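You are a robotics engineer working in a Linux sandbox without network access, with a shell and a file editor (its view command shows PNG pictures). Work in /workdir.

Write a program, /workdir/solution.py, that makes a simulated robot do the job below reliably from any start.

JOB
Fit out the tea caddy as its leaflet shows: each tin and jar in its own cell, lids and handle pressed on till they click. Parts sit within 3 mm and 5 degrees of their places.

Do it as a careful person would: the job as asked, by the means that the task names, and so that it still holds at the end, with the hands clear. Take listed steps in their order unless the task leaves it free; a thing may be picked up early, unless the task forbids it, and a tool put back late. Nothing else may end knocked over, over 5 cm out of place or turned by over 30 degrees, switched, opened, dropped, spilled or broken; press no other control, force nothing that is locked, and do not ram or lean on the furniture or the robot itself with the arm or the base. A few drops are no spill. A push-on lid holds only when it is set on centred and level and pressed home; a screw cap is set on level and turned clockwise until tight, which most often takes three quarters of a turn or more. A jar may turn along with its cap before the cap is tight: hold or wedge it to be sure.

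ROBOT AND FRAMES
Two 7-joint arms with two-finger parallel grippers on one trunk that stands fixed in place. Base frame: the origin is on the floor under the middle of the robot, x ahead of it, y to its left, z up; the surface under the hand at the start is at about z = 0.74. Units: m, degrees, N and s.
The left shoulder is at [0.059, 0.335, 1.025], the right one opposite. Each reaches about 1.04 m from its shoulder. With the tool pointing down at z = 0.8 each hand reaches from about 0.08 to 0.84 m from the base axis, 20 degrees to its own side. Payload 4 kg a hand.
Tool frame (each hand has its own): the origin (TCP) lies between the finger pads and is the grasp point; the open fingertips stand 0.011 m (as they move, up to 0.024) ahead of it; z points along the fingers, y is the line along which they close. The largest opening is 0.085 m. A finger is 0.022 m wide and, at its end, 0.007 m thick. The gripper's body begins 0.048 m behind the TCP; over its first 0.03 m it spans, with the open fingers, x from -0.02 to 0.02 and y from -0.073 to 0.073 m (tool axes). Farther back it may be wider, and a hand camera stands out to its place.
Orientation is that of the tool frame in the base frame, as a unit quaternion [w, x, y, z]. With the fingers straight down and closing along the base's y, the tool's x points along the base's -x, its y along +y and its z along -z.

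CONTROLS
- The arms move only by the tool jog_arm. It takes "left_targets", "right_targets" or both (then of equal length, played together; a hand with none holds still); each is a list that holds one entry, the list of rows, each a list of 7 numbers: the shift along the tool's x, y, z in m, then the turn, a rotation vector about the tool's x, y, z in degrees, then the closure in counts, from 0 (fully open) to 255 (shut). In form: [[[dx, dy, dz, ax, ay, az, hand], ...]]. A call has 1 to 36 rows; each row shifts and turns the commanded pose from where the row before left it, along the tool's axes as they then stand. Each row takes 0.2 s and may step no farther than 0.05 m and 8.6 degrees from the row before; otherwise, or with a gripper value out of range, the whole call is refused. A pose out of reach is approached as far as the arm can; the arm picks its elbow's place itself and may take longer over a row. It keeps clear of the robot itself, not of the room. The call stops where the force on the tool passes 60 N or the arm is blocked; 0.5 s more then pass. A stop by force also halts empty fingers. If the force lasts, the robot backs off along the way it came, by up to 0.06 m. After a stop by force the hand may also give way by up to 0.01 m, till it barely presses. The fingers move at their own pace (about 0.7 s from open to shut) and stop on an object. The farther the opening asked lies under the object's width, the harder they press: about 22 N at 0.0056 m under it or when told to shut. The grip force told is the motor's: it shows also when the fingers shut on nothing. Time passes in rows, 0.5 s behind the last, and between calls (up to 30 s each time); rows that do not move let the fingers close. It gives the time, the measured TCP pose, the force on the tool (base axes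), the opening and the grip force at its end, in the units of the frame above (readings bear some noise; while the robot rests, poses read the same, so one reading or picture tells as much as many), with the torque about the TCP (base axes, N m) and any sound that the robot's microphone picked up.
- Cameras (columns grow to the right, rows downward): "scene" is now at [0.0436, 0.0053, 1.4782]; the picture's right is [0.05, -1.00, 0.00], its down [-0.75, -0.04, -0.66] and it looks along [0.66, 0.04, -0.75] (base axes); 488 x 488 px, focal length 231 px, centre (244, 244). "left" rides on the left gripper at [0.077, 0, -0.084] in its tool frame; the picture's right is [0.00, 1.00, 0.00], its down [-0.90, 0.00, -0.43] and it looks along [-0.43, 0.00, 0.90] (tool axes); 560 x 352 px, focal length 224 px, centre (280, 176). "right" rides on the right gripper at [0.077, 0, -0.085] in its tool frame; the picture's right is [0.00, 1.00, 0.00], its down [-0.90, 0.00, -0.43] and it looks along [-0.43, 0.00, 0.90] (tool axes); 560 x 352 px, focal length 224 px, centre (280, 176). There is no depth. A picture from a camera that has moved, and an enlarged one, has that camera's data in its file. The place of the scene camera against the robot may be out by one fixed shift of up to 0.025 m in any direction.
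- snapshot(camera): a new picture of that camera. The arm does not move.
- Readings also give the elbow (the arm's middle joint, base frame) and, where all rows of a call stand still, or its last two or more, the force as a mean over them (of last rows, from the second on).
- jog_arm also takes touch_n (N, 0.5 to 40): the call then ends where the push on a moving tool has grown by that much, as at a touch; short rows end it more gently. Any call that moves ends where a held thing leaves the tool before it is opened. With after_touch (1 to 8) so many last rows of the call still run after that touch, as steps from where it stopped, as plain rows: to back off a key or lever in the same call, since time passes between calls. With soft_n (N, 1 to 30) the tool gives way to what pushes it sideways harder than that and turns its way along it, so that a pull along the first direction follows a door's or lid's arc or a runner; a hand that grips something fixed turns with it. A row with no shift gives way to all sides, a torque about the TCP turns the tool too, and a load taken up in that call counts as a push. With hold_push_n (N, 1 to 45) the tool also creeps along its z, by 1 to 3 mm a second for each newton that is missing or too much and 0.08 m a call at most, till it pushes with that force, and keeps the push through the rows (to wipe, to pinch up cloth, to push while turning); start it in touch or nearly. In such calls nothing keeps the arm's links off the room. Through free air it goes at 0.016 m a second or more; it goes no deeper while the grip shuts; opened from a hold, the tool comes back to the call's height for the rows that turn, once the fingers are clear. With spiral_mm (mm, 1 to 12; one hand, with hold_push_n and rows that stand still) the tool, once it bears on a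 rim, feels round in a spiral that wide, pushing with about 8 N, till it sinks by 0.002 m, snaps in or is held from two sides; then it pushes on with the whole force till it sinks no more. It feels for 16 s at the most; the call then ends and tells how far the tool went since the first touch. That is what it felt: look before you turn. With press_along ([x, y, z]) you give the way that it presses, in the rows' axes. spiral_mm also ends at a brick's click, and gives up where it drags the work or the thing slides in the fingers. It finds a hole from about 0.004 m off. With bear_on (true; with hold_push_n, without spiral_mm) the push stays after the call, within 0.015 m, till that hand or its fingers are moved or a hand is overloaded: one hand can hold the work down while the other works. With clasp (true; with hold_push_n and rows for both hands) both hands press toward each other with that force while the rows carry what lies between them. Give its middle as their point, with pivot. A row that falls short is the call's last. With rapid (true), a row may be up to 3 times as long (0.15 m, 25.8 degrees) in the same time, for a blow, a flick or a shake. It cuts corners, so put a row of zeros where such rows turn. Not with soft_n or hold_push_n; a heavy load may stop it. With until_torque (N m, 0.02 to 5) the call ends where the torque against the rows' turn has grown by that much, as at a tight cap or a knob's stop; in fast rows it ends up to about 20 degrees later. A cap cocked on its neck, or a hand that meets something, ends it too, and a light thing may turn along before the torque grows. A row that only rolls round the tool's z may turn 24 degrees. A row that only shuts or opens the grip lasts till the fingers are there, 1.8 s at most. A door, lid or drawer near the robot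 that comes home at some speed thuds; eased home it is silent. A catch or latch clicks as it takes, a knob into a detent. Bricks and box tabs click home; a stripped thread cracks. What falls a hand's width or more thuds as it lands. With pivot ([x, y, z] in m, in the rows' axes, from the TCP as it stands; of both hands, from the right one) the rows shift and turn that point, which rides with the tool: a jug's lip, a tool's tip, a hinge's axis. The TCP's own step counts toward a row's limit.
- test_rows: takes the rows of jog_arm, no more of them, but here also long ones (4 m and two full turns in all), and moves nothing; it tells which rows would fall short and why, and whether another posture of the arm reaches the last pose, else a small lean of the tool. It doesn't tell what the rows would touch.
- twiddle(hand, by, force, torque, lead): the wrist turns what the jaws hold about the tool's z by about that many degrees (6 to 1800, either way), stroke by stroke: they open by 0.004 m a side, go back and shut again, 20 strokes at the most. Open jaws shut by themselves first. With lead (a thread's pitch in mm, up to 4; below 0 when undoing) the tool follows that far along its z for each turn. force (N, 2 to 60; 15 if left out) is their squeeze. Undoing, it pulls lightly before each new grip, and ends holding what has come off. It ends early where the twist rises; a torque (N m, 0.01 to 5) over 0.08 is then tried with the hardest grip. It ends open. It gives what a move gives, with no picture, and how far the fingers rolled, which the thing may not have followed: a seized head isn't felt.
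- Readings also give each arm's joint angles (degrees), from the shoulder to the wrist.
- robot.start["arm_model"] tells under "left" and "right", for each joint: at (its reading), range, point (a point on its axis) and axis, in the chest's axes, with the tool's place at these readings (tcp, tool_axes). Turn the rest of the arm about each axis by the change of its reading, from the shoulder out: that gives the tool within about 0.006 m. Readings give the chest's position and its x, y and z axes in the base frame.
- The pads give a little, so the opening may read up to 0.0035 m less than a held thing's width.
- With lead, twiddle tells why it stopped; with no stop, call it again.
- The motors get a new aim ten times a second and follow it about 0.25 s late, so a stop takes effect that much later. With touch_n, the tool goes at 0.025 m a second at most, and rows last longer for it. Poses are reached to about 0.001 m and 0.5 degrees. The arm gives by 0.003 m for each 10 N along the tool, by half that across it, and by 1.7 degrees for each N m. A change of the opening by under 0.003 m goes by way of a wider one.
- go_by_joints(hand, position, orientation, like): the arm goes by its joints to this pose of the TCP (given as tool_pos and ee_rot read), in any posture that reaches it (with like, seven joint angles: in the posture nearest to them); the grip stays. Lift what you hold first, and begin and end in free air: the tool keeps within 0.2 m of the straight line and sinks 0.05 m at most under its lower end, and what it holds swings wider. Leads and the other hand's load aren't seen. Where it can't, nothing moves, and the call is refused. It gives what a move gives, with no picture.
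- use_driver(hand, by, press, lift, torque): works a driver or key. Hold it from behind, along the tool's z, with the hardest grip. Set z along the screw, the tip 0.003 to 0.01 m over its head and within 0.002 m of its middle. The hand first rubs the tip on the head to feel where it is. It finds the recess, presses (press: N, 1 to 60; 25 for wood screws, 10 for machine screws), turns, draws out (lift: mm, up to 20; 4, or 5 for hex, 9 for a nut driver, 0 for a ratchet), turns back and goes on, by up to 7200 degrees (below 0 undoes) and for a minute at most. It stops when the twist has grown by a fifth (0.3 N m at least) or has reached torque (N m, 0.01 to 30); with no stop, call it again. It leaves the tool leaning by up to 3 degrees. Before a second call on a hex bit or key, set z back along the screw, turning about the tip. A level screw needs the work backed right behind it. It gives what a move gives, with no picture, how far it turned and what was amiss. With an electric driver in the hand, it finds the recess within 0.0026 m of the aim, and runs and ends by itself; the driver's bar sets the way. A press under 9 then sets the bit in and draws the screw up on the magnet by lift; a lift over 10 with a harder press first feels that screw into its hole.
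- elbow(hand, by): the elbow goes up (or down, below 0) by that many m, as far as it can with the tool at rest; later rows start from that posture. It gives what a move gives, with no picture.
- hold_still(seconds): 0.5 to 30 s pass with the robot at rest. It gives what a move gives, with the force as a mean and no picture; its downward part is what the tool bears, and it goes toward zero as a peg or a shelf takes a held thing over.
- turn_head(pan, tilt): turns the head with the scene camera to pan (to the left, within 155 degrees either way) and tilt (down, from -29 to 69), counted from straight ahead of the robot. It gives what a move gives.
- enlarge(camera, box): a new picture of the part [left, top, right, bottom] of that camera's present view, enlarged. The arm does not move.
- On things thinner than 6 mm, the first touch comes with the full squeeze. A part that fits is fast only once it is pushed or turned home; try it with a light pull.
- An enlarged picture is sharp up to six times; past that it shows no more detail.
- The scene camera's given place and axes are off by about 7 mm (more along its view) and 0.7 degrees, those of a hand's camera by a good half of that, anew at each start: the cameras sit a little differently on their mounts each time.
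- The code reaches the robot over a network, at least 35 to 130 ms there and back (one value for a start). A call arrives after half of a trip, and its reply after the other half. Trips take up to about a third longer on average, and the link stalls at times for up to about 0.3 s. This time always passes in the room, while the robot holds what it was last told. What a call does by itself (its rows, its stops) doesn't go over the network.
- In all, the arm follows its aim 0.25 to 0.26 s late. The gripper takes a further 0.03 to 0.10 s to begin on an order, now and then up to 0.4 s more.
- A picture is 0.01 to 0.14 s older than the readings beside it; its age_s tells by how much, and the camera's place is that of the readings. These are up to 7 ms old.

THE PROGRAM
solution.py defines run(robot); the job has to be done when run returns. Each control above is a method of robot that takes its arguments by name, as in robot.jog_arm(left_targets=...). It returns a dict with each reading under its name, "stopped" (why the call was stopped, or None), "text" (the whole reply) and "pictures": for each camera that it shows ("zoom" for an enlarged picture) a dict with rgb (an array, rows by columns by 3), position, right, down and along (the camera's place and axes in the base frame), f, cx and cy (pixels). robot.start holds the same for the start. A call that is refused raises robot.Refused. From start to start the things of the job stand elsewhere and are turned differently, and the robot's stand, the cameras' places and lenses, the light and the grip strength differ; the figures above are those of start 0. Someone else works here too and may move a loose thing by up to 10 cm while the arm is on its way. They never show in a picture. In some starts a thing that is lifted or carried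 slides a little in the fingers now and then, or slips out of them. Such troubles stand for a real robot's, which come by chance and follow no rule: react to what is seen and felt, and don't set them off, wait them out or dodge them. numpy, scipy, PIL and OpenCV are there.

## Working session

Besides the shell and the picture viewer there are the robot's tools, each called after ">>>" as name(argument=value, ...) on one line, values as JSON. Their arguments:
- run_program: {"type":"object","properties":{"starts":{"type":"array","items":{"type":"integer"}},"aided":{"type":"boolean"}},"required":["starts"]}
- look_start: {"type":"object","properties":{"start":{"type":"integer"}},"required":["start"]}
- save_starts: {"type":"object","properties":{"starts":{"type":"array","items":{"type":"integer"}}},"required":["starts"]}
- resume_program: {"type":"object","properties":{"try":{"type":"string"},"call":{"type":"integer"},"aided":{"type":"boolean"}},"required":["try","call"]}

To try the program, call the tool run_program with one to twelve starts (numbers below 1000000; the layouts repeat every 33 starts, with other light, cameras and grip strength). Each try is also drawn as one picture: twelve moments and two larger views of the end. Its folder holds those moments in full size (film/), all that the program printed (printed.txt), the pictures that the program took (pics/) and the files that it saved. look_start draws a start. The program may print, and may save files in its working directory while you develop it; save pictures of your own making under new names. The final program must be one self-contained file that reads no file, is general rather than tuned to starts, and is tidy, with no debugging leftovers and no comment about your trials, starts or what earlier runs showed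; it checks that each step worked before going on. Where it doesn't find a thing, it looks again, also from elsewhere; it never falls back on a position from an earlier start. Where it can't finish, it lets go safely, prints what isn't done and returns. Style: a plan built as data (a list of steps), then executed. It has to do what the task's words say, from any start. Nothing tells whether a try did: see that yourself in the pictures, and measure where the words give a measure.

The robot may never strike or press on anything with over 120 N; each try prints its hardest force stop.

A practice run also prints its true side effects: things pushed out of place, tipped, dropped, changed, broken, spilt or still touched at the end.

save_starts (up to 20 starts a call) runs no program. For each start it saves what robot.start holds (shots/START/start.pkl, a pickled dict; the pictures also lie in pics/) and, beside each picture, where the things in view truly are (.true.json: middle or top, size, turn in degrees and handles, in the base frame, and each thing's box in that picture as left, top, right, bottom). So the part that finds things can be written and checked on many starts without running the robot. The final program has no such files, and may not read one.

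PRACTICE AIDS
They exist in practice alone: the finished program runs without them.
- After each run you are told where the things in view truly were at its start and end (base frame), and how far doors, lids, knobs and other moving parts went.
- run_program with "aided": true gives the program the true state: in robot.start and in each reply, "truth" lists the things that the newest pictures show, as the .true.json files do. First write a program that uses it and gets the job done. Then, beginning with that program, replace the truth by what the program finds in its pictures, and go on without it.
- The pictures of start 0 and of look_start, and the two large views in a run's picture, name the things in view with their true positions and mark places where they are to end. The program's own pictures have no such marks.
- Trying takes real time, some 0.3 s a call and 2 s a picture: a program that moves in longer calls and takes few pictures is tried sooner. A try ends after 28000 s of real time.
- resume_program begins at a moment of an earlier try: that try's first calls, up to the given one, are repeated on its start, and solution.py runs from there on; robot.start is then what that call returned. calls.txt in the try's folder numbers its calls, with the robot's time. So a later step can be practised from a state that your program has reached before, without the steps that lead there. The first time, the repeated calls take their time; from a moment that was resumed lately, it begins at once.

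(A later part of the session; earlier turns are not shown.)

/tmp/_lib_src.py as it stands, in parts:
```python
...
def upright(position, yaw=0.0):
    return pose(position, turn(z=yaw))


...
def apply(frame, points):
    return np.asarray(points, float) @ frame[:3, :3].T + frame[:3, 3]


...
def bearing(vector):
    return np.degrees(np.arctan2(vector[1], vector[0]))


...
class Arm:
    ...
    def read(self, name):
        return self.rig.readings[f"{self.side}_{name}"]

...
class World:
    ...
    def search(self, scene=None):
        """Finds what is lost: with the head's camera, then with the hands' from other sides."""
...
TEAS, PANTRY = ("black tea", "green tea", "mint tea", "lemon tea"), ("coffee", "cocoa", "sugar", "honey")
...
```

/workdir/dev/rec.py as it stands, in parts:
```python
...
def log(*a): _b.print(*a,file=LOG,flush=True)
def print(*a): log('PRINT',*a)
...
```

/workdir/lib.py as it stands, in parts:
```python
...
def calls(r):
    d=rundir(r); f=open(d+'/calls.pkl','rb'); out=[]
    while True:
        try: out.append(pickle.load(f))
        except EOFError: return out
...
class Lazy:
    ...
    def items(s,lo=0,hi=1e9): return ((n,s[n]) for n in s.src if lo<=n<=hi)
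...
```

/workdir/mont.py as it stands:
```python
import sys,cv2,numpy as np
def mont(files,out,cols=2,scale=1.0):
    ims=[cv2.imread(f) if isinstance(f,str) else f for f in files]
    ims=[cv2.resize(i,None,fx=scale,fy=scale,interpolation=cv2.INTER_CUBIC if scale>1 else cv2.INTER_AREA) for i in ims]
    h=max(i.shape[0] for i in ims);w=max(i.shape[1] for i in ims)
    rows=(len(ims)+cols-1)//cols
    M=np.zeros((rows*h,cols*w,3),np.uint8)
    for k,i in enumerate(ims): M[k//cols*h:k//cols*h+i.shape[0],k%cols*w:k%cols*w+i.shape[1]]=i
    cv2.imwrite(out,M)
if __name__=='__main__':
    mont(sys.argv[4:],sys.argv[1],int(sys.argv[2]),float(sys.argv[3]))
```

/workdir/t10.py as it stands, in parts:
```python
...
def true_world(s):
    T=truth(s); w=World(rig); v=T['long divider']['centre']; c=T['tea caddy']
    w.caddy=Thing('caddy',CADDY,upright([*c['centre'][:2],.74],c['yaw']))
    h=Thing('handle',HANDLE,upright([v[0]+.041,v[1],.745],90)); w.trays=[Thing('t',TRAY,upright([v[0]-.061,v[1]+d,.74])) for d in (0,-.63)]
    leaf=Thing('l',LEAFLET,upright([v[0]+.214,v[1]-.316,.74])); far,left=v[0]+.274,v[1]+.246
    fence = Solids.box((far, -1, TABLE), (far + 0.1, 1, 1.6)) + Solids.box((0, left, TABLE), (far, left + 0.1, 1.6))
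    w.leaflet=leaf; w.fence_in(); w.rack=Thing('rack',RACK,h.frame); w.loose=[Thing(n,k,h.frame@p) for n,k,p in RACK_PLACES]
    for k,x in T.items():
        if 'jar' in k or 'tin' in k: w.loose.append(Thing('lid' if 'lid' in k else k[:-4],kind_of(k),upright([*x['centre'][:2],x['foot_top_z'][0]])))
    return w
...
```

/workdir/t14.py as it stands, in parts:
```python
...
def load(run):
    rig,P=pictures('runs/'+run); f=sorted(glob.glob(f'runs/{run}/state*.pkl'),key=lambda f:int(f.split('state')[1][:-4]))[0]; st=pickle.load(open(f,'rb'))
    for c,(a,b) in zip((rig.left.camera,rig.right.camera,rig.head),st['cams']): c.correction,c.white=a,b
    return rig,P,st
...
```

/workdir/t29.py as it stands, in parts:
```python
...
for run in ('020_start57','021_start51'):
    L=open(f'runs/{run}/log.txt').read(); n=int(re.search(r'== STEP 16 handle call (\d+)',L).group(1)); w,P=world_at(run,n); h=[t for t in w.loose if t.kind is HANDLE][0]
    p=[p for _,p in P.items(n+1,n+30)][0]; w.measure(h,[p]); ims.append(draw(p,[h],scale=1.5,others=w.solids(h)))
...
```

View /workdir/v/a.png

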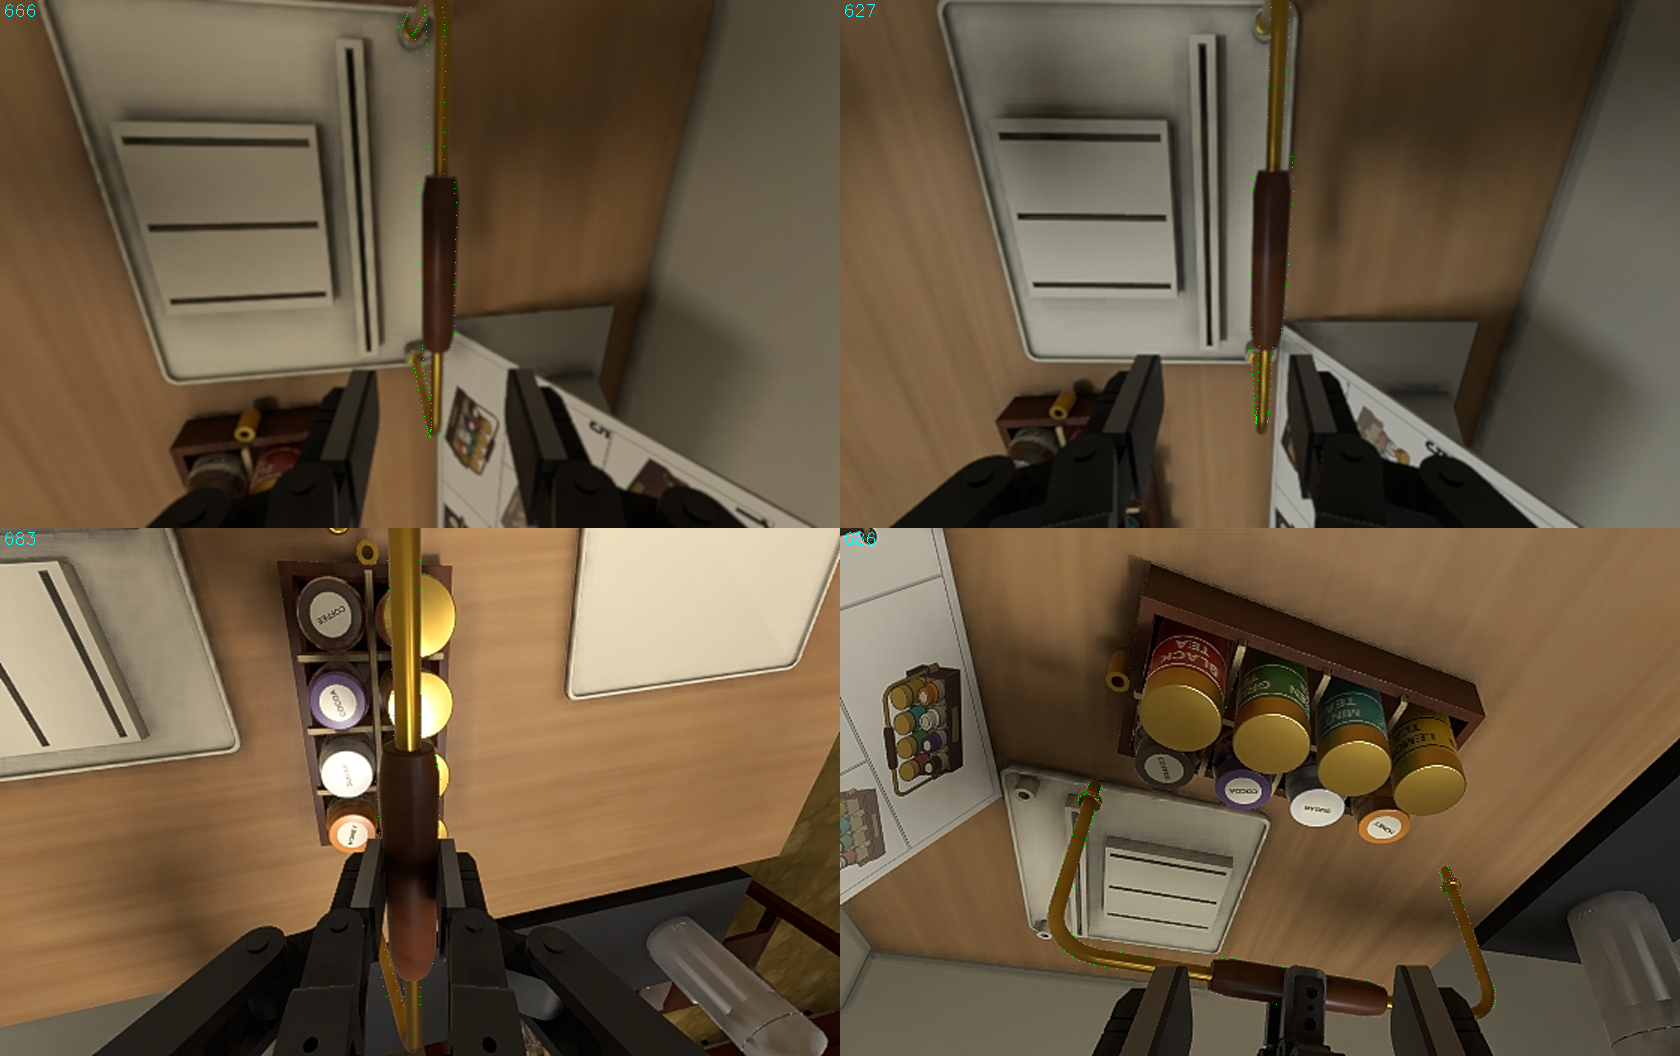

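```bash
cd /workdir; cat > t33.py <<'E'
from lib import *
import re
X=[-.0885,-.0295,.0295,.0885]; D={'tin':[],'jar':[]}
for d in sorted(sum((glob.glob(f'runs/{a}*') for a in sys.argv[1:]),[])):
    m=re.search(r'== STEP 16 handle call (\d+)',open(d+'/log.txt').read())
    if not m: continue
    n=int(m.group(1)); st=pickle.load(open(f'{d}/state{n}.pkl','rb')); last={}
    for k,nm,_,r in calls(d):
        if n-3<=k<=n+14 and isinstance(r,dict):
            for x in r.get('truth') or []:
                if isinstance(x,dict) and 'centre' in x: last[x['name']]=x
    cf=st['world']['caddy'][3]; c=last['tea caddy']; tf=upright(c['centre'],bearing(cf[:,0]))
    for _,name,kind,f in st['world']['seated']:
        if name in TEAS+PANTRY:
            k='tin' if name in TEAS else 'jar'; goal=np.array([X[(TEAS+PANTRY).index(name)%4],.0295 if k=='tin' else -.0295])
            if f'{name} {k}' in last: D[k].append([*(apply(inv(cf),f[:3,3])[:2]-goal)*1000,*(apply(inv(tf),last[f'{name} {k}']['centre'])[:2]-goal)*1000])
for k,v in D.items():
    v=np.array(v); print(k,len(v),'measured rms',np.sqrt((v[:,:2]**2).mean(0)),'true(rounded) rms',np.sqrt((v[:,2:]**2).mean(0)),'mean',v[:,2:].mean(0),'diff rms',np.sqrt(((v[:,:2]-v[:,2:])**2).mean(0)),'rounding',np.sqrt(2/12),'top',np.sort(norm(v[:,2:],axis=1))[-6:].round(1))
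E
python t33.py 019 020 021
```

```text
tin 96 measured rms [0.9725 0.7613] true(rounded) rms [1.2289 0.9234] mean [-0.0059 -0.0898] diff rms [0.6126 0.5806] rounding 0.408248290463863 top [2.3 2.3 2.4 2.5 2.5 2.8]
jar 96 measured rms [0.6849 0.671 ] true(rounded) rms [0.7756 0.7097] mean [ 0.0679 -0.0866] diff rms [0.5006 0.5298] rounding 0.408248290463863 top [1.9 1.9 2.  2.  2.  2.5]
```

```bash
cd /workdir && ls && wc -l src/*.py && cat src/00_head.py src/10_geometry.py src/20_things.py
```

```text
cl.sh
dev
dl.sh
exp
ft.py
holds.py
judge.py
lib.py
log.txt
mk.sh
mont.py
old
pics
res.py
runs
shots
show.py
sl.sh
solution.py
src
st.sh
start0
sub.py
t1.py
t10.py
t11.py
t12.py
t13.py
t14.py
t15.py
t16.py
t17.py
t18.py
t19.py
t2.py
t20.py
t21.py
t22.py
t23.py
t24.py
t25.py
t26.py
t27.py
t28.py
t29.py
t3.py
t30.py
t31.py
t32.py
t33.py
t4.py
t5.py
t6.py
t7.py
t8.py
t9.py
tab.py
tr.py
v
     9 src/00_head.py
   169 src/10_geometry.py
   170 src/20_things.py
   321 src/30_vision.py
   232 src/40_robot.py
   454 src/50_world.py
   241 src/60_grasps.py
   133 src/65_hands.py
   206 src/70_steps.py
  1935 total
import itertools
from collections import Counter
from dataclasses import dataclass, replace
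from functools import lru_cache

import cv2
import numpy as np
from numpy.linalg import inv, norm
from scipy.spatial.transform import Rotation

# ---------------------------------------------------------------- geometry
# Poses are 4 x 4 matrices in the base frame, lengths are in m and angles in degrees.

UP = np.array([0.0, 0.0, 1.0])
FINGERS_DOWN = np.diag([1.0, -1.0, -1.0])


def pose(position=(0, 0, 0), rotation=np.eye(3)):
    matrix = np.eye(4)
    matrix[:3, :3], matrix[:3, 3] = rotation, position
    return matrix


def turn(x=0.0, y=0.0, z=0.0):
    """The rotation matrix of a rotation vector."""
    return cv2.Rodrigues(np.radians([x, y, z]))[0]


def turn_vector(rotation):
    return Rotation.from_matrix(rotation[:3, :3]).as_rotvec(degrees=True)


def upright(position, yaw=0.0):
    return pose(position, turn(z=yaw))


def shifted(frame, shift):
    return pose(frame[:3, 3] + shift, frame[:3, :3])


def apply(frame, points):
    return np.asarray(points, float) @ frame[:3, :3].T + frame[:3, 3]


def unit(vectors):
    return vectors / np.maximum(norm(vectors, axis=-1, keepdims=True), 1e-12)


def wrap(angle):
    return (angle + 180.0) % 360.0 - 180.0


def bearing(vector):
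    return np.degrees(np.arctan2(vector[1], vector[0]))


def swing(start, end):
    """The rotation vector of the shortest turn from one direction to another."""
    axis = np.cross(start, end)
    return unit(axis) * np.degrees(np.arctan2(norm(axis), np.dot(start, end)))


def lean(frame):
    """How far the frame's z axis is from the vertical."""
    return norm(swing(UP, frame[:3, 2]))


def tool_axes(heading, pitch=0.0, roll=0.0):
    """Fingers down with the camera's side toward `heading`; a pitch swings the tips to that side."""
    return turn(z=heading) @ FINGERS_DOWN @ turn(x=roll) @ turn(y=pitch)


def heading_and_swing(frame):
    tilt = swing(-UP, frame[:3, 2])
    return bearing(turn(*tilt).T @ frame[:3, 0]), tilt


def axes_along(direction):
    return turn(*swing(UP, unit(direction))) if unit(direction)[2] > -0.999 else FINGERS_DOWN


def spread(start, end, spacing, least=2):
    return np.linspace(start, end, max(least, int(norm(np.subtract(end, start)) / spacing) + 2))


def circle(count):
    angles = np.arange(count) * 2 * np.pi / count
    return np.stack([np.cos(angles), np.sin(angles), np.zeros(count)], 1)


def box_edges(low, high):
    corners = [np.where(pick, high, low) for pick in itertools.product((0, 1), repeat=3)]
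    return [(a, b) for a, b in itertools.combinations(corners, 2) if np.count_nonzero(a != b) == 1]


def rectangle(half_x, half_y, z):
    corners = [np.array([x * half_x, y * half_y, z]) for x, y in ((1, 1), (-1, 1), (-1, -1), (1, -1))]
    return list(zip(corners, corners[1:] + corners[:1]))


class Solids:
    """A set of boxes and cylinders, for hidden lines and for clearances. Sets are joined by +."""

    def __init__(self, frames=(), halves=(), rounds=(), wire=()):
        self.frames = np.reshape(frames, (-1, 4, 4))
        self.halves = np.reshape(halves, (-1, 3))
        self.rounds = np.array(rounds, bool)
        self.wire = np.reshape(wire, (-1, 3))

    @staticmethod
    def box(corner, opposite):
        low, high = np.minimum(corner, opposite), np.maximum(corner, opposite)
        wire = np.vstack([spread(a, b, 0.008) for a, b in box_edges(low, high)])
        return Solids(pose((low + high) / 2), (high - low) / 2, [False], wire)

    @staticmethod
    def rod(start, end, radius):
        start, end = np.array(start, float), np.array(end, float)
        frame, half = pose((start + end) / 2, axes_along(end - start)), norm(end - start) / 2
        ring = circle(max(6, int(radius * 700))) * radius
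        wire = np.vstack([ring + UP * z for z in spread(-half, half, max(0.008, radius))])
        return Solids(frame, (radius, radius, half), [True], apply(frame, wire))

    def __add__(self, other):
        return join([self, other])

    def moved(self, frame):
        return Solids(frame @ self.frames, self.halves, self.rounds, apply(frame, self.wire))

    def only(self, keep):
        return Solids(self.frames[keep], self.halves[keep], self.rounds[keep])

    def bounds(self):
        extent = np.einsum("nij,nj->ni", np.abs(self.frames[:, :3, :3]), self.halves)
        return self.frames[:, :3, 3] - extent, self.frames[:, :3, 3] + extent

    def local(self, points):
        return (np.asarray(points)[None] - self.frames[:, None, :3, 3]) @ self.frames[:, :3, :3]

    def distances(self, points):
        """The signed distance of each point from each solid."""
        local = self.local(points)
        out = np.abs(local) - self.halves[:, None]
        out[self.rounds, :, 0] = norm(local[self.rounds, :, :2], axis=2) - self.halves[self.rounds, :1]
        out[self.rounds, :, 1] = -1.0
        return norm(np.maximum(out, 0), axis=2) + np.minimum(out.max(2), 0)

    def gap(self, other, enough):
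        """The least distance between the two sets, as far as it is under `enough`."""
        (low, high), (other_low, other_high) = self.bounds(), other.bounds()
        near = np.all((low[:, None] < other_high + enough) & (high[:, None] > other_low - enough), 2)
        least = enough
        for solids, wire in ((self.only(near.any(1)), other.wire), (other.only(near.any(0)), self.wire)):
            if len(solids.frames):
                low, high = solids.bounds()
                close = wire[np.all((wire > low.min(0) - enough) & (wire < high.max(0) + enough), 1)]
                least = min(least, solids.distances(close).min(initial=enough))
        return least

    def hide(self, eye, points, grow=0.0):
        """Which of the points are out of the eye's sight."""
        origin = self.local([eye])
        ray = self.local(points) - origin
        ray[np.abs(ray) < 1e-9] = 1e-9
        halves = np.maximum(self.halves + grow, 1e-5)[:, None]
        middle, span = -origin / ray, halves / np.abs(ray)
        enter, leave = middle - span, middle + span
        square = (ray[..., :2] ** 2).sum(2)
        middle = -(ray * origin)[..., :2].sum(2) / square
        inside = middle ** 2 - ((origin[..., :2] ** 2).sum(2) - halves[..., 0] ** 2) / square
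        span = np.sign(inside) * np.sqrt(np.abs(inside))
        enter[self.rounds, :, 0], leave[self.rounds, :, 0] = (middle - span)[self.rounds], (middle + span)[self.rounds]
        enter, leave = enter.max(2), leave.min(2)
        return ((enter < leave) & (enter < 1) & (leave > 0)).any(0)


def join(sets):
    return Solids(*map(np.concatenate, zip(*(vars(solids).values() for solids in sets))))


# ---------------------------------------------------------------- the things

TABLE = 0.740
TRAY_FLOOR, TRAY_HALF = 0.005, (0.123, 0.146)
CADDY_FLOOR, CADDY_RIM = 0.010, 0.0418
CELL_PITCH, SOCKET_X = 0.059, 0.131
HANDLE_BAR, HANDLE_PIN = 0.135, 0.019


class Kind:
    """A shape, in a frame whose origin is the middle of its foot.

    Its edges are straight lines (start, end), level rings (centre, radius) and the outlines of
    barrels (start, end, radius). Its colour shows in the bands (height, radius) or at the spots.
    """

    def __init__(self, solids, lines=(), rings=(), barrels=(), bands=(), spots=()):
        self.solids, self.bands, self.spots = solids, bands, np.reshape(spots, (-1, 3))
        self.barrels = [(np.array(start), np.array(end), radius) for start, end, radius in barrels]
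        self.height = solids.wire[:, 2].max()
        self.fixed = [self.line(a, b) for a, b in lines]
        for centre, radius in rings:
            spokes = circle(max(12, int(radius * 2000)))
            self.fixed.append(np.hstack([centre + spokes * radius, np.cross(UP, spokes)]))

    @staticmethod
    def line(start, end):
        along = np.subtract(end, start)
        ends = spread(start, end, np.clip(norm(along) / 8, 0.003, 0.007))
        return np.hstack([(ends[1:] + ends[:-1]) / 2, np.tile(unit(along), (len(ends) - 1, 1))])

    def resting(self, rotation):
        """The frame in which it lies, turned like that, on the level with its middle over the origin."""
        middle = rotation @ UP * self.height / 2
        return pose((-middle[0], -middle[1], -(self.solids.wire @ rotation[2]).min()), rotation)

    def skin(self, eye):
        """Points at which that eye may see its colour."""
        spokes = np.array([turn(z=bearing(eye) + angle)[:, 0] for angle in range(-50, 51, 10)])
        return np.vstack([self.spots] + [UP * z + spokes * radius for z, radius in self.bands if abs(unit(eye)[2]) < 0.9])

    def edges(self, eye):
        """Points on the edges as they are for that eye, and the edges' directions there."""
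        parts = list(self.fixed)
        for start, end, radius in self.barrels:
            aside = np.cross(unit(end - start), eye - start)
            if norm(aside) > 2 * radius:
                near = radius / norm(aside)
                toward = np.cross(unit(aside), unit(end - start))
                for side in (-1, 1):
                    out = radius * (near * toward + side * np.sqrt(1 - near ** 2) * unit(aside))
                    parts.append(self.line(start + out, end + out))
        return np.hsplit(np.vstack(parts), 2)


@dataclass(eq=False)
class Thing:
    name: str
    kind: Kind
    frame: np.ndarray

    @property
    def middle(self):
        return apply(self.frame, UP * self.kind.height / 2)

    @property
    def solids(self):
        return self.kind.solids.moved(self.frame)

    @property
    def flat(self):
        return not self.kind.bands

    def turned_over(self):
        return replace(self, frame=self.frame @ pose(UP * self.kind.height, turn(x=180)))


def turned_kind(sections, rings, plain):
    """A round thing, from its sections (foot, top, radius), its rings (height, radius) and its plain heights."""
    barrels = [(UP * foot, UP * top, radius) for foot, top, radius in sections]
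    bands = [(z, radius) for z in plain for foot, top, radius in sections if foot < z < top]
    return Kind(join(Solids.rod(*barrel) for barrel in barrels), (), [(UP * z, r) for z, r in rings], barrels, bands)


def walls(outer, inner, rim):
    ends = [Solids.box((side * inner[0], -outer[1], 0), (side * outer[0], outer[1], rim)) for side in (-1, 1)]
    return join(ends + [Solids.box((-outer[0], side * inner[1], 0), (outer[0], side * outer[1], rim)) for side in (-1, 1)])


def caddy_kind():
    outer, inner, slot = (0.124, 0.06525), (0.1155, 0.0565), (0.0031, 0.0042)
    lines = rectangle(*outer, CADDY_RIM) + rectangle(*outer, 0.0025) + rectangle(*inner, CADDY_RIM)
    lines += [(a * [1, 1, 0], a) for a, _ in rectangle(*outer, CADDY_RIM)]
    for x, side, y in itertools.product((-CELL_PITCH, 0, CELL_PITCH), (-1, 1), (-1, 1)):
        lines.append([(x + side * slot[0], y * (inner[1] + depth), CADDY_RIM) for depth in (0, slot[1])])
    sockets = [((x, 0, 0.014), (x, 0, CADDY_RIM), 0.008) for x in (-SOCKET_X, SOCKET_X)]
    rings = [(top, radius) for _, top, _ in sockets for radius in (0.008, 0.0042)]
    return Kind(walls(outer, inner, CADDY_RIM) + join(Solids.rod(*s) for s in sockets), lines, rings)


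def divider_kind(length, notches, open_side):
    low, high = np.array([-length / 2, -0.0024, 0.0002]), np.array([length / 2, 0.0024, 0.0398])
    lines = box_edges(low, high)
    for x, side, y in itertools.product(notches, (-0.003, 0.003), (low[1], high[1])):
        lines.append([(x + side, y, z) for z in (0.02, open_side)])
    spots = list(itertools.product(np.linspace(-0.43, 0.43, 10) * length, (low[1], high[1]), (0.008, 0.02, 0.032)))
    return Kind(Solids.box(low, high), lines, spots=spots)


def handle_kind():
    bend = 0.025
    arc = [(SOCKET_X - bend + bend * np.sin(a), 0, HANDLE_BAR - bend + bend * np.cos(a))
           for a in np.linspace(0, np.pi / 2, 5)]
    way = [(0.05, 0, HANDLE_BAR), *arc, (SOCKET_X, 0, HANDLE_PIN + 0.004), (SOCKET_X, 0, HANDLE_PIN), (SOCKET_X, 0, 0)]
    radii = [0.004] * 6 + [0.0067, 0.0038]
    barrels = [((-0.042, 0, HANDLE_BAR), (0.042, 0, HANDLE_BAR), 0.0102)]
    for side in (-1, 1):
        points = np.multiply(way, (side, 1, 1))
        barrels += [*zip(points, points[1:], radii), ((side * 0.042, 0, HANDLE_BAR), points[0], 0.009)]
    rings = [((x, 0, HANDLE_PIN + 0.002), 0.0067) for x in (-SOCKET_X, SOCKET_X)]
    spots = [circle(8)[:, ::-1] * 0.0102 + (x, 0, HANDLE_BAR) for x in np.linspace(-0.035, 0.035, 8)]
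    return Kind(join(Solids.rod(*barrel) for barrel in barrels), rings=rings, barrels=barrels, spots=spots)


def tray_kind():
    return Kind(walls(TRAY_HALF, np.subtract(TRAY_HALF, 0.007), 0.011), rectangle(*TRAY_HALF, 0.011))


def leaflet_kind():
    """A board that leans back on its stand, with its printed plan; the origin lies under its upper edge."""
    face = pose((-0.0715, 0, 0.133), turn(y=-61.7))
    lines = rectangle(0.1505, 0.21, 0) + [np.add(side, (-0.1052, -0.1, 0)) for side in rectangle(0.0348, 0.0654, 0)]
    board = Solids.box((-0.15, -0.21, 0), (0.15, 0.21, -0.004)).moved(face)
    return Kind(board + Solids.box((-0.14, -0.21, 0), (0.07, 0.21, 0.002)), [apply(face, line) for line in lines])


CADDY, HANDLE, TRAY, LEAFLET = caddy_kind(), handle_kind(), tray_kind(), leaflet_kind()
CADDY_BOTTOM = Solids.box((-0.124, -0.065, 0), (0.124, 0.065, CADDY_FLOOR)).only([0])
TRAY_BOTTOM = Solids.box((*np.negative(TRAY_HALF), 0), (*TRAY_HALF, TRAY_FLOOR)).only([0])
SHORT_DIVIDER = divider_kind(0.120, [0], 0.04)
LONG_DIVIDER = divider_kind(0.238, [-CELL_PITCH, 0, CELL_PITCH], 0)
DIVIDERS = (LONG_DIVIDER, SHORT_DIVIDER)
TIN_BODY, TIN_PLAIN = (0, 0.0713, 0.0243), (0.01, 0.016, 0.022, 0.028, 0.034, 0.047, 0.053, 0.059)
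TIN = turned_kind([TIN_BODY, (0.0713, 0.083, 0.0226)], [(0.0015, 0.0243), (0.0723, 0.0226), (0.083, 0.0207)], TIN_PLAIN)
LIDDED_TIN = turned_kind([TIN_BODY, (0.072, 0.0872, 0.0251)], [(0.0015, 0.0243), (0.072, 0.0251), (0.0872, 0.0246)], TIN_PLAIN)
JAR = turned_kind([(0, 0.054, 0.0243), (0.054, 0.0715, 0.0211)],
                  [(0.0014, 0.0243), (0.0572, 0.0211), (0.0713, 0.0208), (0.0718, 0.0136)],
                  (0.01, 0.015, 0.02, 0.058, 0.062, 0.066))
LID = turned_kind([(0, 0.0152, 0.0251)], [(0, 0.0251), (0, 0.0223), (0.0152, 0.0246)], (0.005, 0.008, 0.011, 0.014))

# The rack holds the handle and, in slots before it, the dividers. It is given in the standing handle's frame.
RACK_TOP = 0.0175
RACK = Kind(Solids.box((-0.128, 0.027, 0), (0.128, 0.055, RACK_TOP)) + Solids.box((-0.082, 0.07, 0), (0.082, 0.2, RACK_TOP))
            + join(Solids.rod((x, 0, 0), (x, 0, 0.02), 0.01) for x in (-SOCKET_X, SOCKET_X)))
RACK_PLACES = [("handle", HANDLE, pose()), ("long divider", LONG_DIVIDER, upright((0, 0.041, 0.001)))] + [
    ("short divider", SHORT_DIVIDER, upright((x, 0.135, 0.001), 90)) for x in (-0.06, 0, 0.06)]

# The ways in which a thing may come to rest after a fall, other than those in which it is put out.
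FALLEN = {TIN: [turn(y=90)], LIDDED_TIN: [turn(y=90)], JAR: [turn(y=90)], LID: [turn(x=180), turn(y=90)],
          SHORT_DIVIDER: [turn(x=90), turn()], LONG_DIVIDER: [turn(x=90), turn()], HANDLE: [turn(x=88)]}
LEANING = {SHORT_DIVIDER: [turn(x=45)], LONG_DIVIDER: [turn(x=45)]}

# The colours of the things, as shares of the trays' white.
FLAT_COLOURS = {SHORT_DIVIDER: (0.8, 0.7, 0.54), LONG_DIVIDER: (0.8, 0.7, 0.54), HANDLE: (0.43, 0.28, 0.21)}
COLOURS = {"black tea": (TIN, (0.6, 0.23, 0.19)), "green tea": (TIN, (0.23, 0.36, 0.2)),
           "mint tea": (TIN, (0.22, 0.49, 0.51)), "lemon tea": (TIN, (0.69, 0.54, 0.14)),
           "coffee": (JAR, (0.32, 0.24, 0.18)), "cocoa": (JAR, (0.37, 0.25, 0.43)),
           "sugar": (JAR, (0.79, 0.78, 0.8)), "honey": (JAR, (0.76, 0.47, 0.18)), "lid": (LID, (0.54, 0.37, 0.12))}
```

```bash
cd /workdir && cat src/30_vision.py
```

```text
# ---------------------------------------------------------------- seeing
# Things are found by sweeping their outline over a picture and measured by fitting their edges to it.

DIRECTIONS = 8          # edge directions told apart in a sweep
WEAK_EDGE = 0.035       # relative change of colour per pixel that just counts as an edge
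FINE = (0.003, 0.002, 0.001, 0.0007)                # how far edges are looked for, round by round
COARSE = (0.006, 0.004) + FINE
STANDING = (0.01, 0.01, 1e-5, 1e-3, 1e-3, 3)        # doubts about a thing that stands on a known level
UNSURE = (0.01, 0.01, 0.005, 1, 1, 3)
KNOWN, FREE = (1e-5,) * 6, (0.01, 0.01, 0.01, 10, 10, 10)


def shot_frame(shot):
    axes = np.stack([shot["right"], shot["down"], shot["along"]], 1)
    return pose(shot["position"], Rotation.from_matrix(axes).as_matrix())


class Camera:
    """A camera on its carrier. Its true frame is the given one @ correction; `doubt` bounds that."""

    def __init__(self, name, shot, carrier, doubt):
        self.name, self.doubt, self.correction, self.white = name, doubt, pose(), np.full(3, 160.0)
        self.mount, self.focal = inv(carrier) @ shot_frame(shot), shot["f"]
        self.size = np.array(np.shape(shot["rgb"])[1::-1])

    def box_round(self, points, margin):
        """The part of the view that holds the points, given in the carrier's frame; None for all of it."""
        local = apply(inv(self.mount @ self.correction), points).reshape(-1, 3)
        scale = self.focal / np.maximum(local[:, 2:], 0.02)
        low, high = (np.clip(pick((local[:, :2] + side * margin) * scale, 0) + self.size / 2, 0, self.size)
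                     for pick, side in ((np.min, -1), (np.max, 1)))
        half = self.size / 2 * max(*(high - low) / self.size, 1 / 6)
        centre = np.clip((low + high) / 2, half, self.size - half)
        return np.rint([*centre - half, *centre + half]).astype(int).tolist() if half[0] < 0.45 * self.size[0] else None


class Picture:
    def __init__(self, shot, camera, arms):
        self.rgb = np.asarray(shot["rgb"], np.float32)
        self.given, self.camera = shot_frame(shot), camera
        self.arms = arms.only(arms.distances([shot["position"]])[:, 0] > 0.015)
        self.focal, self.centre = shot["f"], np.array([shot["cx"], shot["cy"]]) - 0.5
        self.size = np.array(self.rgb.shape[1::-1])
        self.smooth = cv2.GaussianBlur(self.rgb, (0, 0), 0.7)
        self.maps = {}

    @property
    def frame(self):
        return self.given @ self.camera.correction

    @property
    def eye(self):
        return self.frame[:3, 3]

    def project(self, points):
        local = apply(inv(self.frame), points)
        return local[..., :2] / np.maximum(local[..., 2:], 1e-3) * self.focal + self.centre

    def pixels_per_m(self, points):
        return self.focal / np.maximum(apply(inv(self.frame), points)[..., 2], 0.02)

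    def inside(self, pixels, border=3):
        return np.all((pixels >= border) & (pixels < self.size - 1 - border), -1)

    def shows(self, points, others=Solids(), own=Solids()):
        """Which of the points, which lie on `own`, are in sight and clear of the outline of all else."""
        seen = self.inside(self.project(points))
        for solids, grow in ((own, -0.0002), (self.arms + others, 0.0015)):
            seen[seen] = ~solids.hide(self.eye, points[seen], grow)
        return seen

    def colours(self, pixels):
        at = np.float32(pixels).reshape(len(pixels), -1, 2)
        found = cv2.remap(self.smooth, at, None, cv2.INTER_LINEAR, borderMode=cv2.BORDER_REPLICATE)
        return found.reshape(*pixels.shape[:-1], 3)

    def edge_maps(self, slack):
        """For each direction, from 0 to 255, how clear an edge lies within `slack` pixels."""
        if slack not in self.maps:
            level = cv2.GaussianBlur(self.rgb.mean(2), (0, 0), 2) + 30
            across, down = (cv2.Sobel(self.smooth, cv2.CV_32F, *order, scale=0.25) for order in ((1, 0), (0, 1)))
            xx, yy, xy = ((a * b).mean(2) for a, b in ((across, across), (down, down), (across, down)))
            clear = np.clip(np.sqrt(xx + yy) / level / WEAK_EDGE - 0.5, 0, 2) / 2
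            normal = np.arctan2(2 * xy, xx - yy) / 2
            disc = cv2.getStructuringElement(cv2.MORPH_ELLIPSE, (2 * slack + 1,) * 2)
            maps = (np.uint8(255 * clear * np.cos(normal - k * np.pi / DIRECTIONS) ** 12) for k in range(DIRECTIONS))
            self.maps[slack] = np.stack([cv2.GaussianBlur(cv2.dilate(m, disc), (0, 0), 0.3 + slack / 2) for m in maps])
        return self.maps[slack]

    def nearest_edges(self, pixels, normals, reach):
        """How far along its normal each pixel lies from the likeliest edge within reach, or nan."""
        steps = np.arange(-np.ceil(reach) - 2, np.ceil(reach) + 2.1, 0.5)
        line = pixels[:, None] + steps[:, None] * normals[:, None]
        beside = normals[:, None, ::-1] * [1.2, -1.2]
        profile = sum(self.colours(line + k * beside) for k in (-1, 0, 1)) / 3
        change = norm(profile[:, 4:] - profile[:, :-4], axis=2) / np.sqrt(3)
        clear = (change / ((profile[:, 4:] + profile[:, :-4]).mean(2) / 2 + 30))[:, 1:-1]
        before, here, after, steps = change[:, :-2], change[:, 1:-1], change[:, 2:], steps[3:-3]
        peaks = (here >= before) & (here > after) & (clear > WEAK_EDGE)
        worth = peaks * np.sqrt(np.minimum(clear, 0.3)) * np.exp(-1.5 * (steps / reach) ** 2)
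        best = np.arange(len(pixels)), worth.argmax(1)
        fraction = (after - before)[best] / np.maximum(2 * here - before - after, 1e-6)[best] / 4
        return np.where(worth[best] > 0, steps[best[1]] + fraction, np.nan)


def matched_edges(thing, picture, reach, others):
    """The thing's edge points in sight, their normals in the picture and the pixels they are seen at."""
    frame = thing.frame
    points, tangents = thing.kind.edges(apply(inv(frame), picture.eye))
    seen = picture.shows(apply(frame, points), others, thing.solids)
    points, tangents = points[seen], tangents[seen]
    if not len(points):
        return points, np.zeros((0, 2)), np.zeros((0, 2)), np.zeros(0)
    pixels = picture.project(apply(frame, points))
    normals = unit(picture.project(apply(frame, points + 1e-4 * tangents)) - pixels)[:, ::-1] * [1, -1]
    scale = np.median(picture.pixels_per_m(apply(frame, points)))
    offsets = picture.nearest_edges(pixels, normals, max(1.5, reach * scale))
    return points, normals, pixels + offsets[:, None] * normals, offsets


def edge_hits(thing, pictures, others):
    """For each of the thing's edge points in sight, whether it lies on an edge in the pictures."""
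    hits = []
    for picture in pictures:
        offsets = matched_edges(thing, picture, 0.001, others)[3]
        hits.extend(np.abs(offsets) < 0.7 + 0.0003 * picture.pixels_per_m(thing.middle))
    return hits


def support(thing, pictures, others=Solids()):
    hits = edge_hits(thing, pictures, others)
    return sum(hits) / max(len(hits), 40)


def evidence(thing, pictures, others):
    """Hits less misses. Of two poses that both fit, this favours the one that explains more."""
    return sum(1 if hit else -1 for hit in edge_hits(thing, pictures, others))


def fit(things, pictures, doubt, reaches=FINE, others=Solids(), axes=np.eye(3), cameras=(), guides=None):
    """Moves the things, and corrects the cameras, till the edges match.

    `doubt` tells how far a thing may be off along (m) and about (degrees) the given axes.
    `guides` tells for the first round where each picture, taken by itself, shows the thing.
    """
    owners = list(things) + list(cameras)
    doubts = np.array([doubt] * len(things) + [camera.doubt for camera in cameras], float)
    doubts[:, 3:] = np.radians(doubts[:, 3:])
    stiffness, total = 1 / doubts.ravel() ** 2, np.zeros(doubts.size)
    for reach in reaches:
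        pairings = []
        for (index, thing), picture in itertools.product(enumerate(things), pictures):
            rest = others + join(other.solids for other in things if other is not thing)
            if not guides or picture in guides:
                subject = (guides[picture], picture, 0.001) if guides else (thing, picture, reach)
                points, normals, pixels, offsets = matched_edges(*subject, rest)
                found = np.isfinite(offsets)
                pairings.append((index, picture, points[found], normals[found], pixels[found]))
        guides = None
        for _ in range(4):
            matrix, vector = np.diag(stiffness), -stiffness * total
            for index, picture, points, normals, pixels in pairings:
                thing, view = things[index], picture.frame
                points = apply(thing.frame, points)
                local = apply(inv(view), points)
                scale = picture.focal / local[:, 2]
                miss = ((pixels - picture.project(points)) * normals).sum(1)
                slope = np.column_stack([normals, -(normals * local[:, :2]).sum(1) / local[:, 2]]) * scale[:, None]
                push = slope @ view[:3, :3].T
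                rows = np.zeros((len(points), len(owners), 6))
                rows[:, index] = np.hstack([push @ axes, np.cross(points - thing.middle, push) @ axes])
                for number, camera in enumerate(cameras, len(things)):
                    if camera is picture.camera:
                        rows[:, number] = -np.hstack([slope, np.cross(local, slope)])
                rows = rows.reshape(len(points), doubts.size)
                noise = 0.6 + 0.0002 * scale
                weight = 1 / noise ** 2 / (1 + (miss / np.maximum(0.4, reach * scale / 3)) ** 2) ** 2
                matrix += rows.T @ (rows * weight[:, None])
                vector += rows.T @ (weight * miss)
            change = np.linalg.solve(matrix, vector)
            total += change
            for owner, step in zip(owners, change.reshape(-1, 6)):
                if isinstance(owner, Camera):
                    owner.correction = owner.correction @ pose(step[:3], turn(*np.degrees(step[3:])))
                else:
                    about = pose(owner.middle, axes)
                    owner.frame = about @ pose(step[:3], turn(*np.degrees(step[3:]))) @ inv(about) @ owner.frame


def sweep(sights, shifts, spacing):
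    """How well edges, given as (picture, points, directions), match at each of the shifts, from 0 to 1."""
    total, count = np.zeros((2, len(shifts)))
    for picture, points, tangents in sights:
        back = inv(picture.frame)
        inside = picture.inside(picture.project(points.mean(0) + shifts), -60)
        if not inside.any():
            continue
        scale = np.median(picture.pixels_per_m(points.mean(0) + shifts[inside]))
        maps = picture.edge_maps(int(np.clip(round(0.4 * spacing * scale), 0, 8)))
        moves = np.float32(shifts[inside] @ back[:3, :3].T).T[:, None]
        place, along = (np.float32(local).T[:, :, None] for local in (apply(back, points), tangents @ back[:3, :3].T))
        depth = np.maximum(moves[2] + place[2], 1e-3)
        x, y = (moves[0] + place[0]) / depth, (moves[1] + place[1]) / depth
        normal = np.arctan2(along[0] - x * along[2], y * along[2] - along[1])
        column, row = (np.rint(v * picture.focal + c).astype(int) for v, c in zip((x, y), picture.centre.tolist()))
        seen = (column >= 0) & (column < picture.size[0]) & (row >= 0) & (row < picture.size[1])
        direction = np.rint(normal * (DIRECTIONS / np.pi)).astype(int) % DIRECTIONS
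        total[inside] += (maps[direction, row * seen, column * seen] * seen).sum(0) / 255
        count[inside] += seen.sum(0)
    return total / np.maximum(count, 0.8 * max((len(points) for _, points, _ in sights), default=1))


def sights_of(thing, pictures, others=None):
    """The thing's edges in each picture. Without `others`, only the thing itself hides any."""
    sights = []
    for picture in pictures:
        eye = apply(inv(thing.frame), picture.eye)
        points, tangents = thing.kind.edges(eye)
        seen = np.flatnonzero(~thing.kind.solids.hide(eye, points, -0.0002))
        if others is not None:
            seen = seen[picture.shows(apply(thing.frame, points[seen]), others)]
        seen = seen[::len(seen) // 120 + 1]
        if len(seen) > 5:
            sights.append((picture, apply(thing.frame, points[seen]), tangents[seen] @ thing.frame[:3, :3].T))
    return sights


def grid(low, high, spacing):
    steps = [np.arange(a, b + 1e-9, spacing) for a, b in zip(low, high)]
    return np.stack(np.meshgrid(*steps, indexing="ij"), -1).reshape(-1, len(steps))


def matches(kind, pictures, low, high, floor, yaws, spacing, stance=pose()):
    """The frames, between two corners and in that stance on the floor, where the kind's edges match; the best first."""
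    block = grid((-15.5, -15.5, 0), (15.5, 15.5, 0), 1) * spacing
    first, last = np.add(low[:2], 15 * spacing), np.add(high[:2], 16 * spacing)
    places, scores = [], []
    for centre in grid((*first, floor), (*last, floor), 32 * spacing):
        near = [picture for picture in pictures if picture.inside(picture.project(centre + block[::11])).any()]
        places.append(centre + block)
        scores.append([sweep(sights_of(Thing("", kind, upright(centre, yaw) @ stance), near), block, spacing) for yaw in yaws])
    places, scores = np.vstack(places), np.hstack(scores)
    yaw_at, score = np.asarray(yaws)[scores.argmax(0)], scores.max(0)
    places, yaw_at, score = (values[score > 0.25] for values in (places, yaw_at, score))
    while score.any():
        best = score.argmax()
        yield upright(places[best], yaw_at[best]) @ stance
        score[norm(places - places[best], axis=1) < 0.015] = 0


def nudge(thing, pictures, moves, spacing, others=Solids()):
    """Gives the thing that one of the moves, each a shift after a turn about its middle, that matches best."""
    shifts, turns = moves
    start, middle, best = thing.frame, thing.middle, -1.0
    sights = sights_of(thing, pictures, others)
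    for rotation in turns:
        turned = [(picture, (points - middle) @ rotation.T + middle, tangents @ rotation.T) for picture, points, tangents in sights]
        score = sweep(turned, shifts, spacing) - 0.5 * norm(shifts, axis=1) - 0.001 * norm(turn_vector(rotation))
        if score.max() > best:
            best = score.max()
            thing.frame = pose(middle + shifts[score.argmax()], rotation) @ pose(-middle) @ start


def rock(thing, pictures, height, others):
    """Swings the thing about the line along it at that height, to where it matches best."""
    def worth(angle):
        return sweep(sights_of(swung[angle], pictures, others), slides(0.002, 0.002)[0], 0.002).max() - 0.003 * abs(angle)

    swung = {angle: replace(thing, frame=thing.frame @ pose(UP * height, turn(x=angle)) @ pose(-UP * height)) for angle in range(-18, 19)}
    thing.frame = swung[max(swung, key=worth)].frame


def slides(reach, spacing, yaws=(0,)):
    """Moves on the level, for a nudge."""
    return grid((-reach, -reach, 0), (reach, reach, 0), spacing), [turn(z=yaw) for yaw in yaws]


def fit_freely(thing, pictures, others):
    """Fits a thing that may lie on or lean against something, from coarse to fine."""
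    for spacing, angle in ((0.005, 9), (0.005, 9), (0.003, 5), (0.002, 3)):
        turns = [turn(*vector) for vector in grid((-angle,) * 3, (angle,) * 3, angle)]
        nudge(thing, pictures, (grid((-3,) * 3, (3,) * 3, 1) * spacing, turns), spacing, others)
    fit([thing], pictures, FREE, COARSE, others)


def calibrate(camera, thing, pictures, doubt):
    """Corrects the camera so that all its pictures agree on the thing. Gives their support."""
    guides = {}
    for picture in pictures:
        ray, supports = unit(thing.middle - picture.eye) * camera.doubt[2], {}
        for depth in (0, -0.7, 0.7, -1.4, 1.4):
            guess = replace(thing, frame=shifted(thing.frame, ray * depth))
            nudge(guess, [picture], slides(0.045, 0.005, range(-6, 7, 2)), 0.005)
            fit([guess], [picture], UNSURE, COARSE)
            supports[guess] = support(guess, [picture])
            if not 0 < supports[guess] < 0.9:
                break
        if max(supports.values()) > max(0.7, support(thing, [picture]) - 0.1):
            guides[picture] = max(supports, key=supports.get)
    fit([thing], pictures, doubt, (0.1,) + FINE, cameras=[camera], guides=guides)
    return support(thing, pictures)


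def side_colours(thing, pictures, others):
    """The colours, as shares of white, on those sides of the thing that face the cameras."""
    found = [np.zeros((0, 3))]
    for picture in pictures:
        points = apply(thing.frame, thing.kind.skin(apply(inv(thing.frame), picture.eye)))
        points = points[picture.shows(points, others, thing.solids)]
        if len(points):
            found.append(picture.colours(picture.project(points)) / picture.camera.white)
    return np.vstack(found)


def colour_miss(seen, colour):
    """How far the bulk of the colours seen is from that one. Brightness counts less than hue."""
    if len(seen) < 8:
        return 0.1
    brighter = np.log((norm(seen, axis=1) + 0.02) / (norm(colour) + 0.02))
    return np.percentile(np.hypot(norm(unit(seen + 0.02) - unit(np.add(colour, 0.02)), axis=1), 0.12 * brighter), 35)
```

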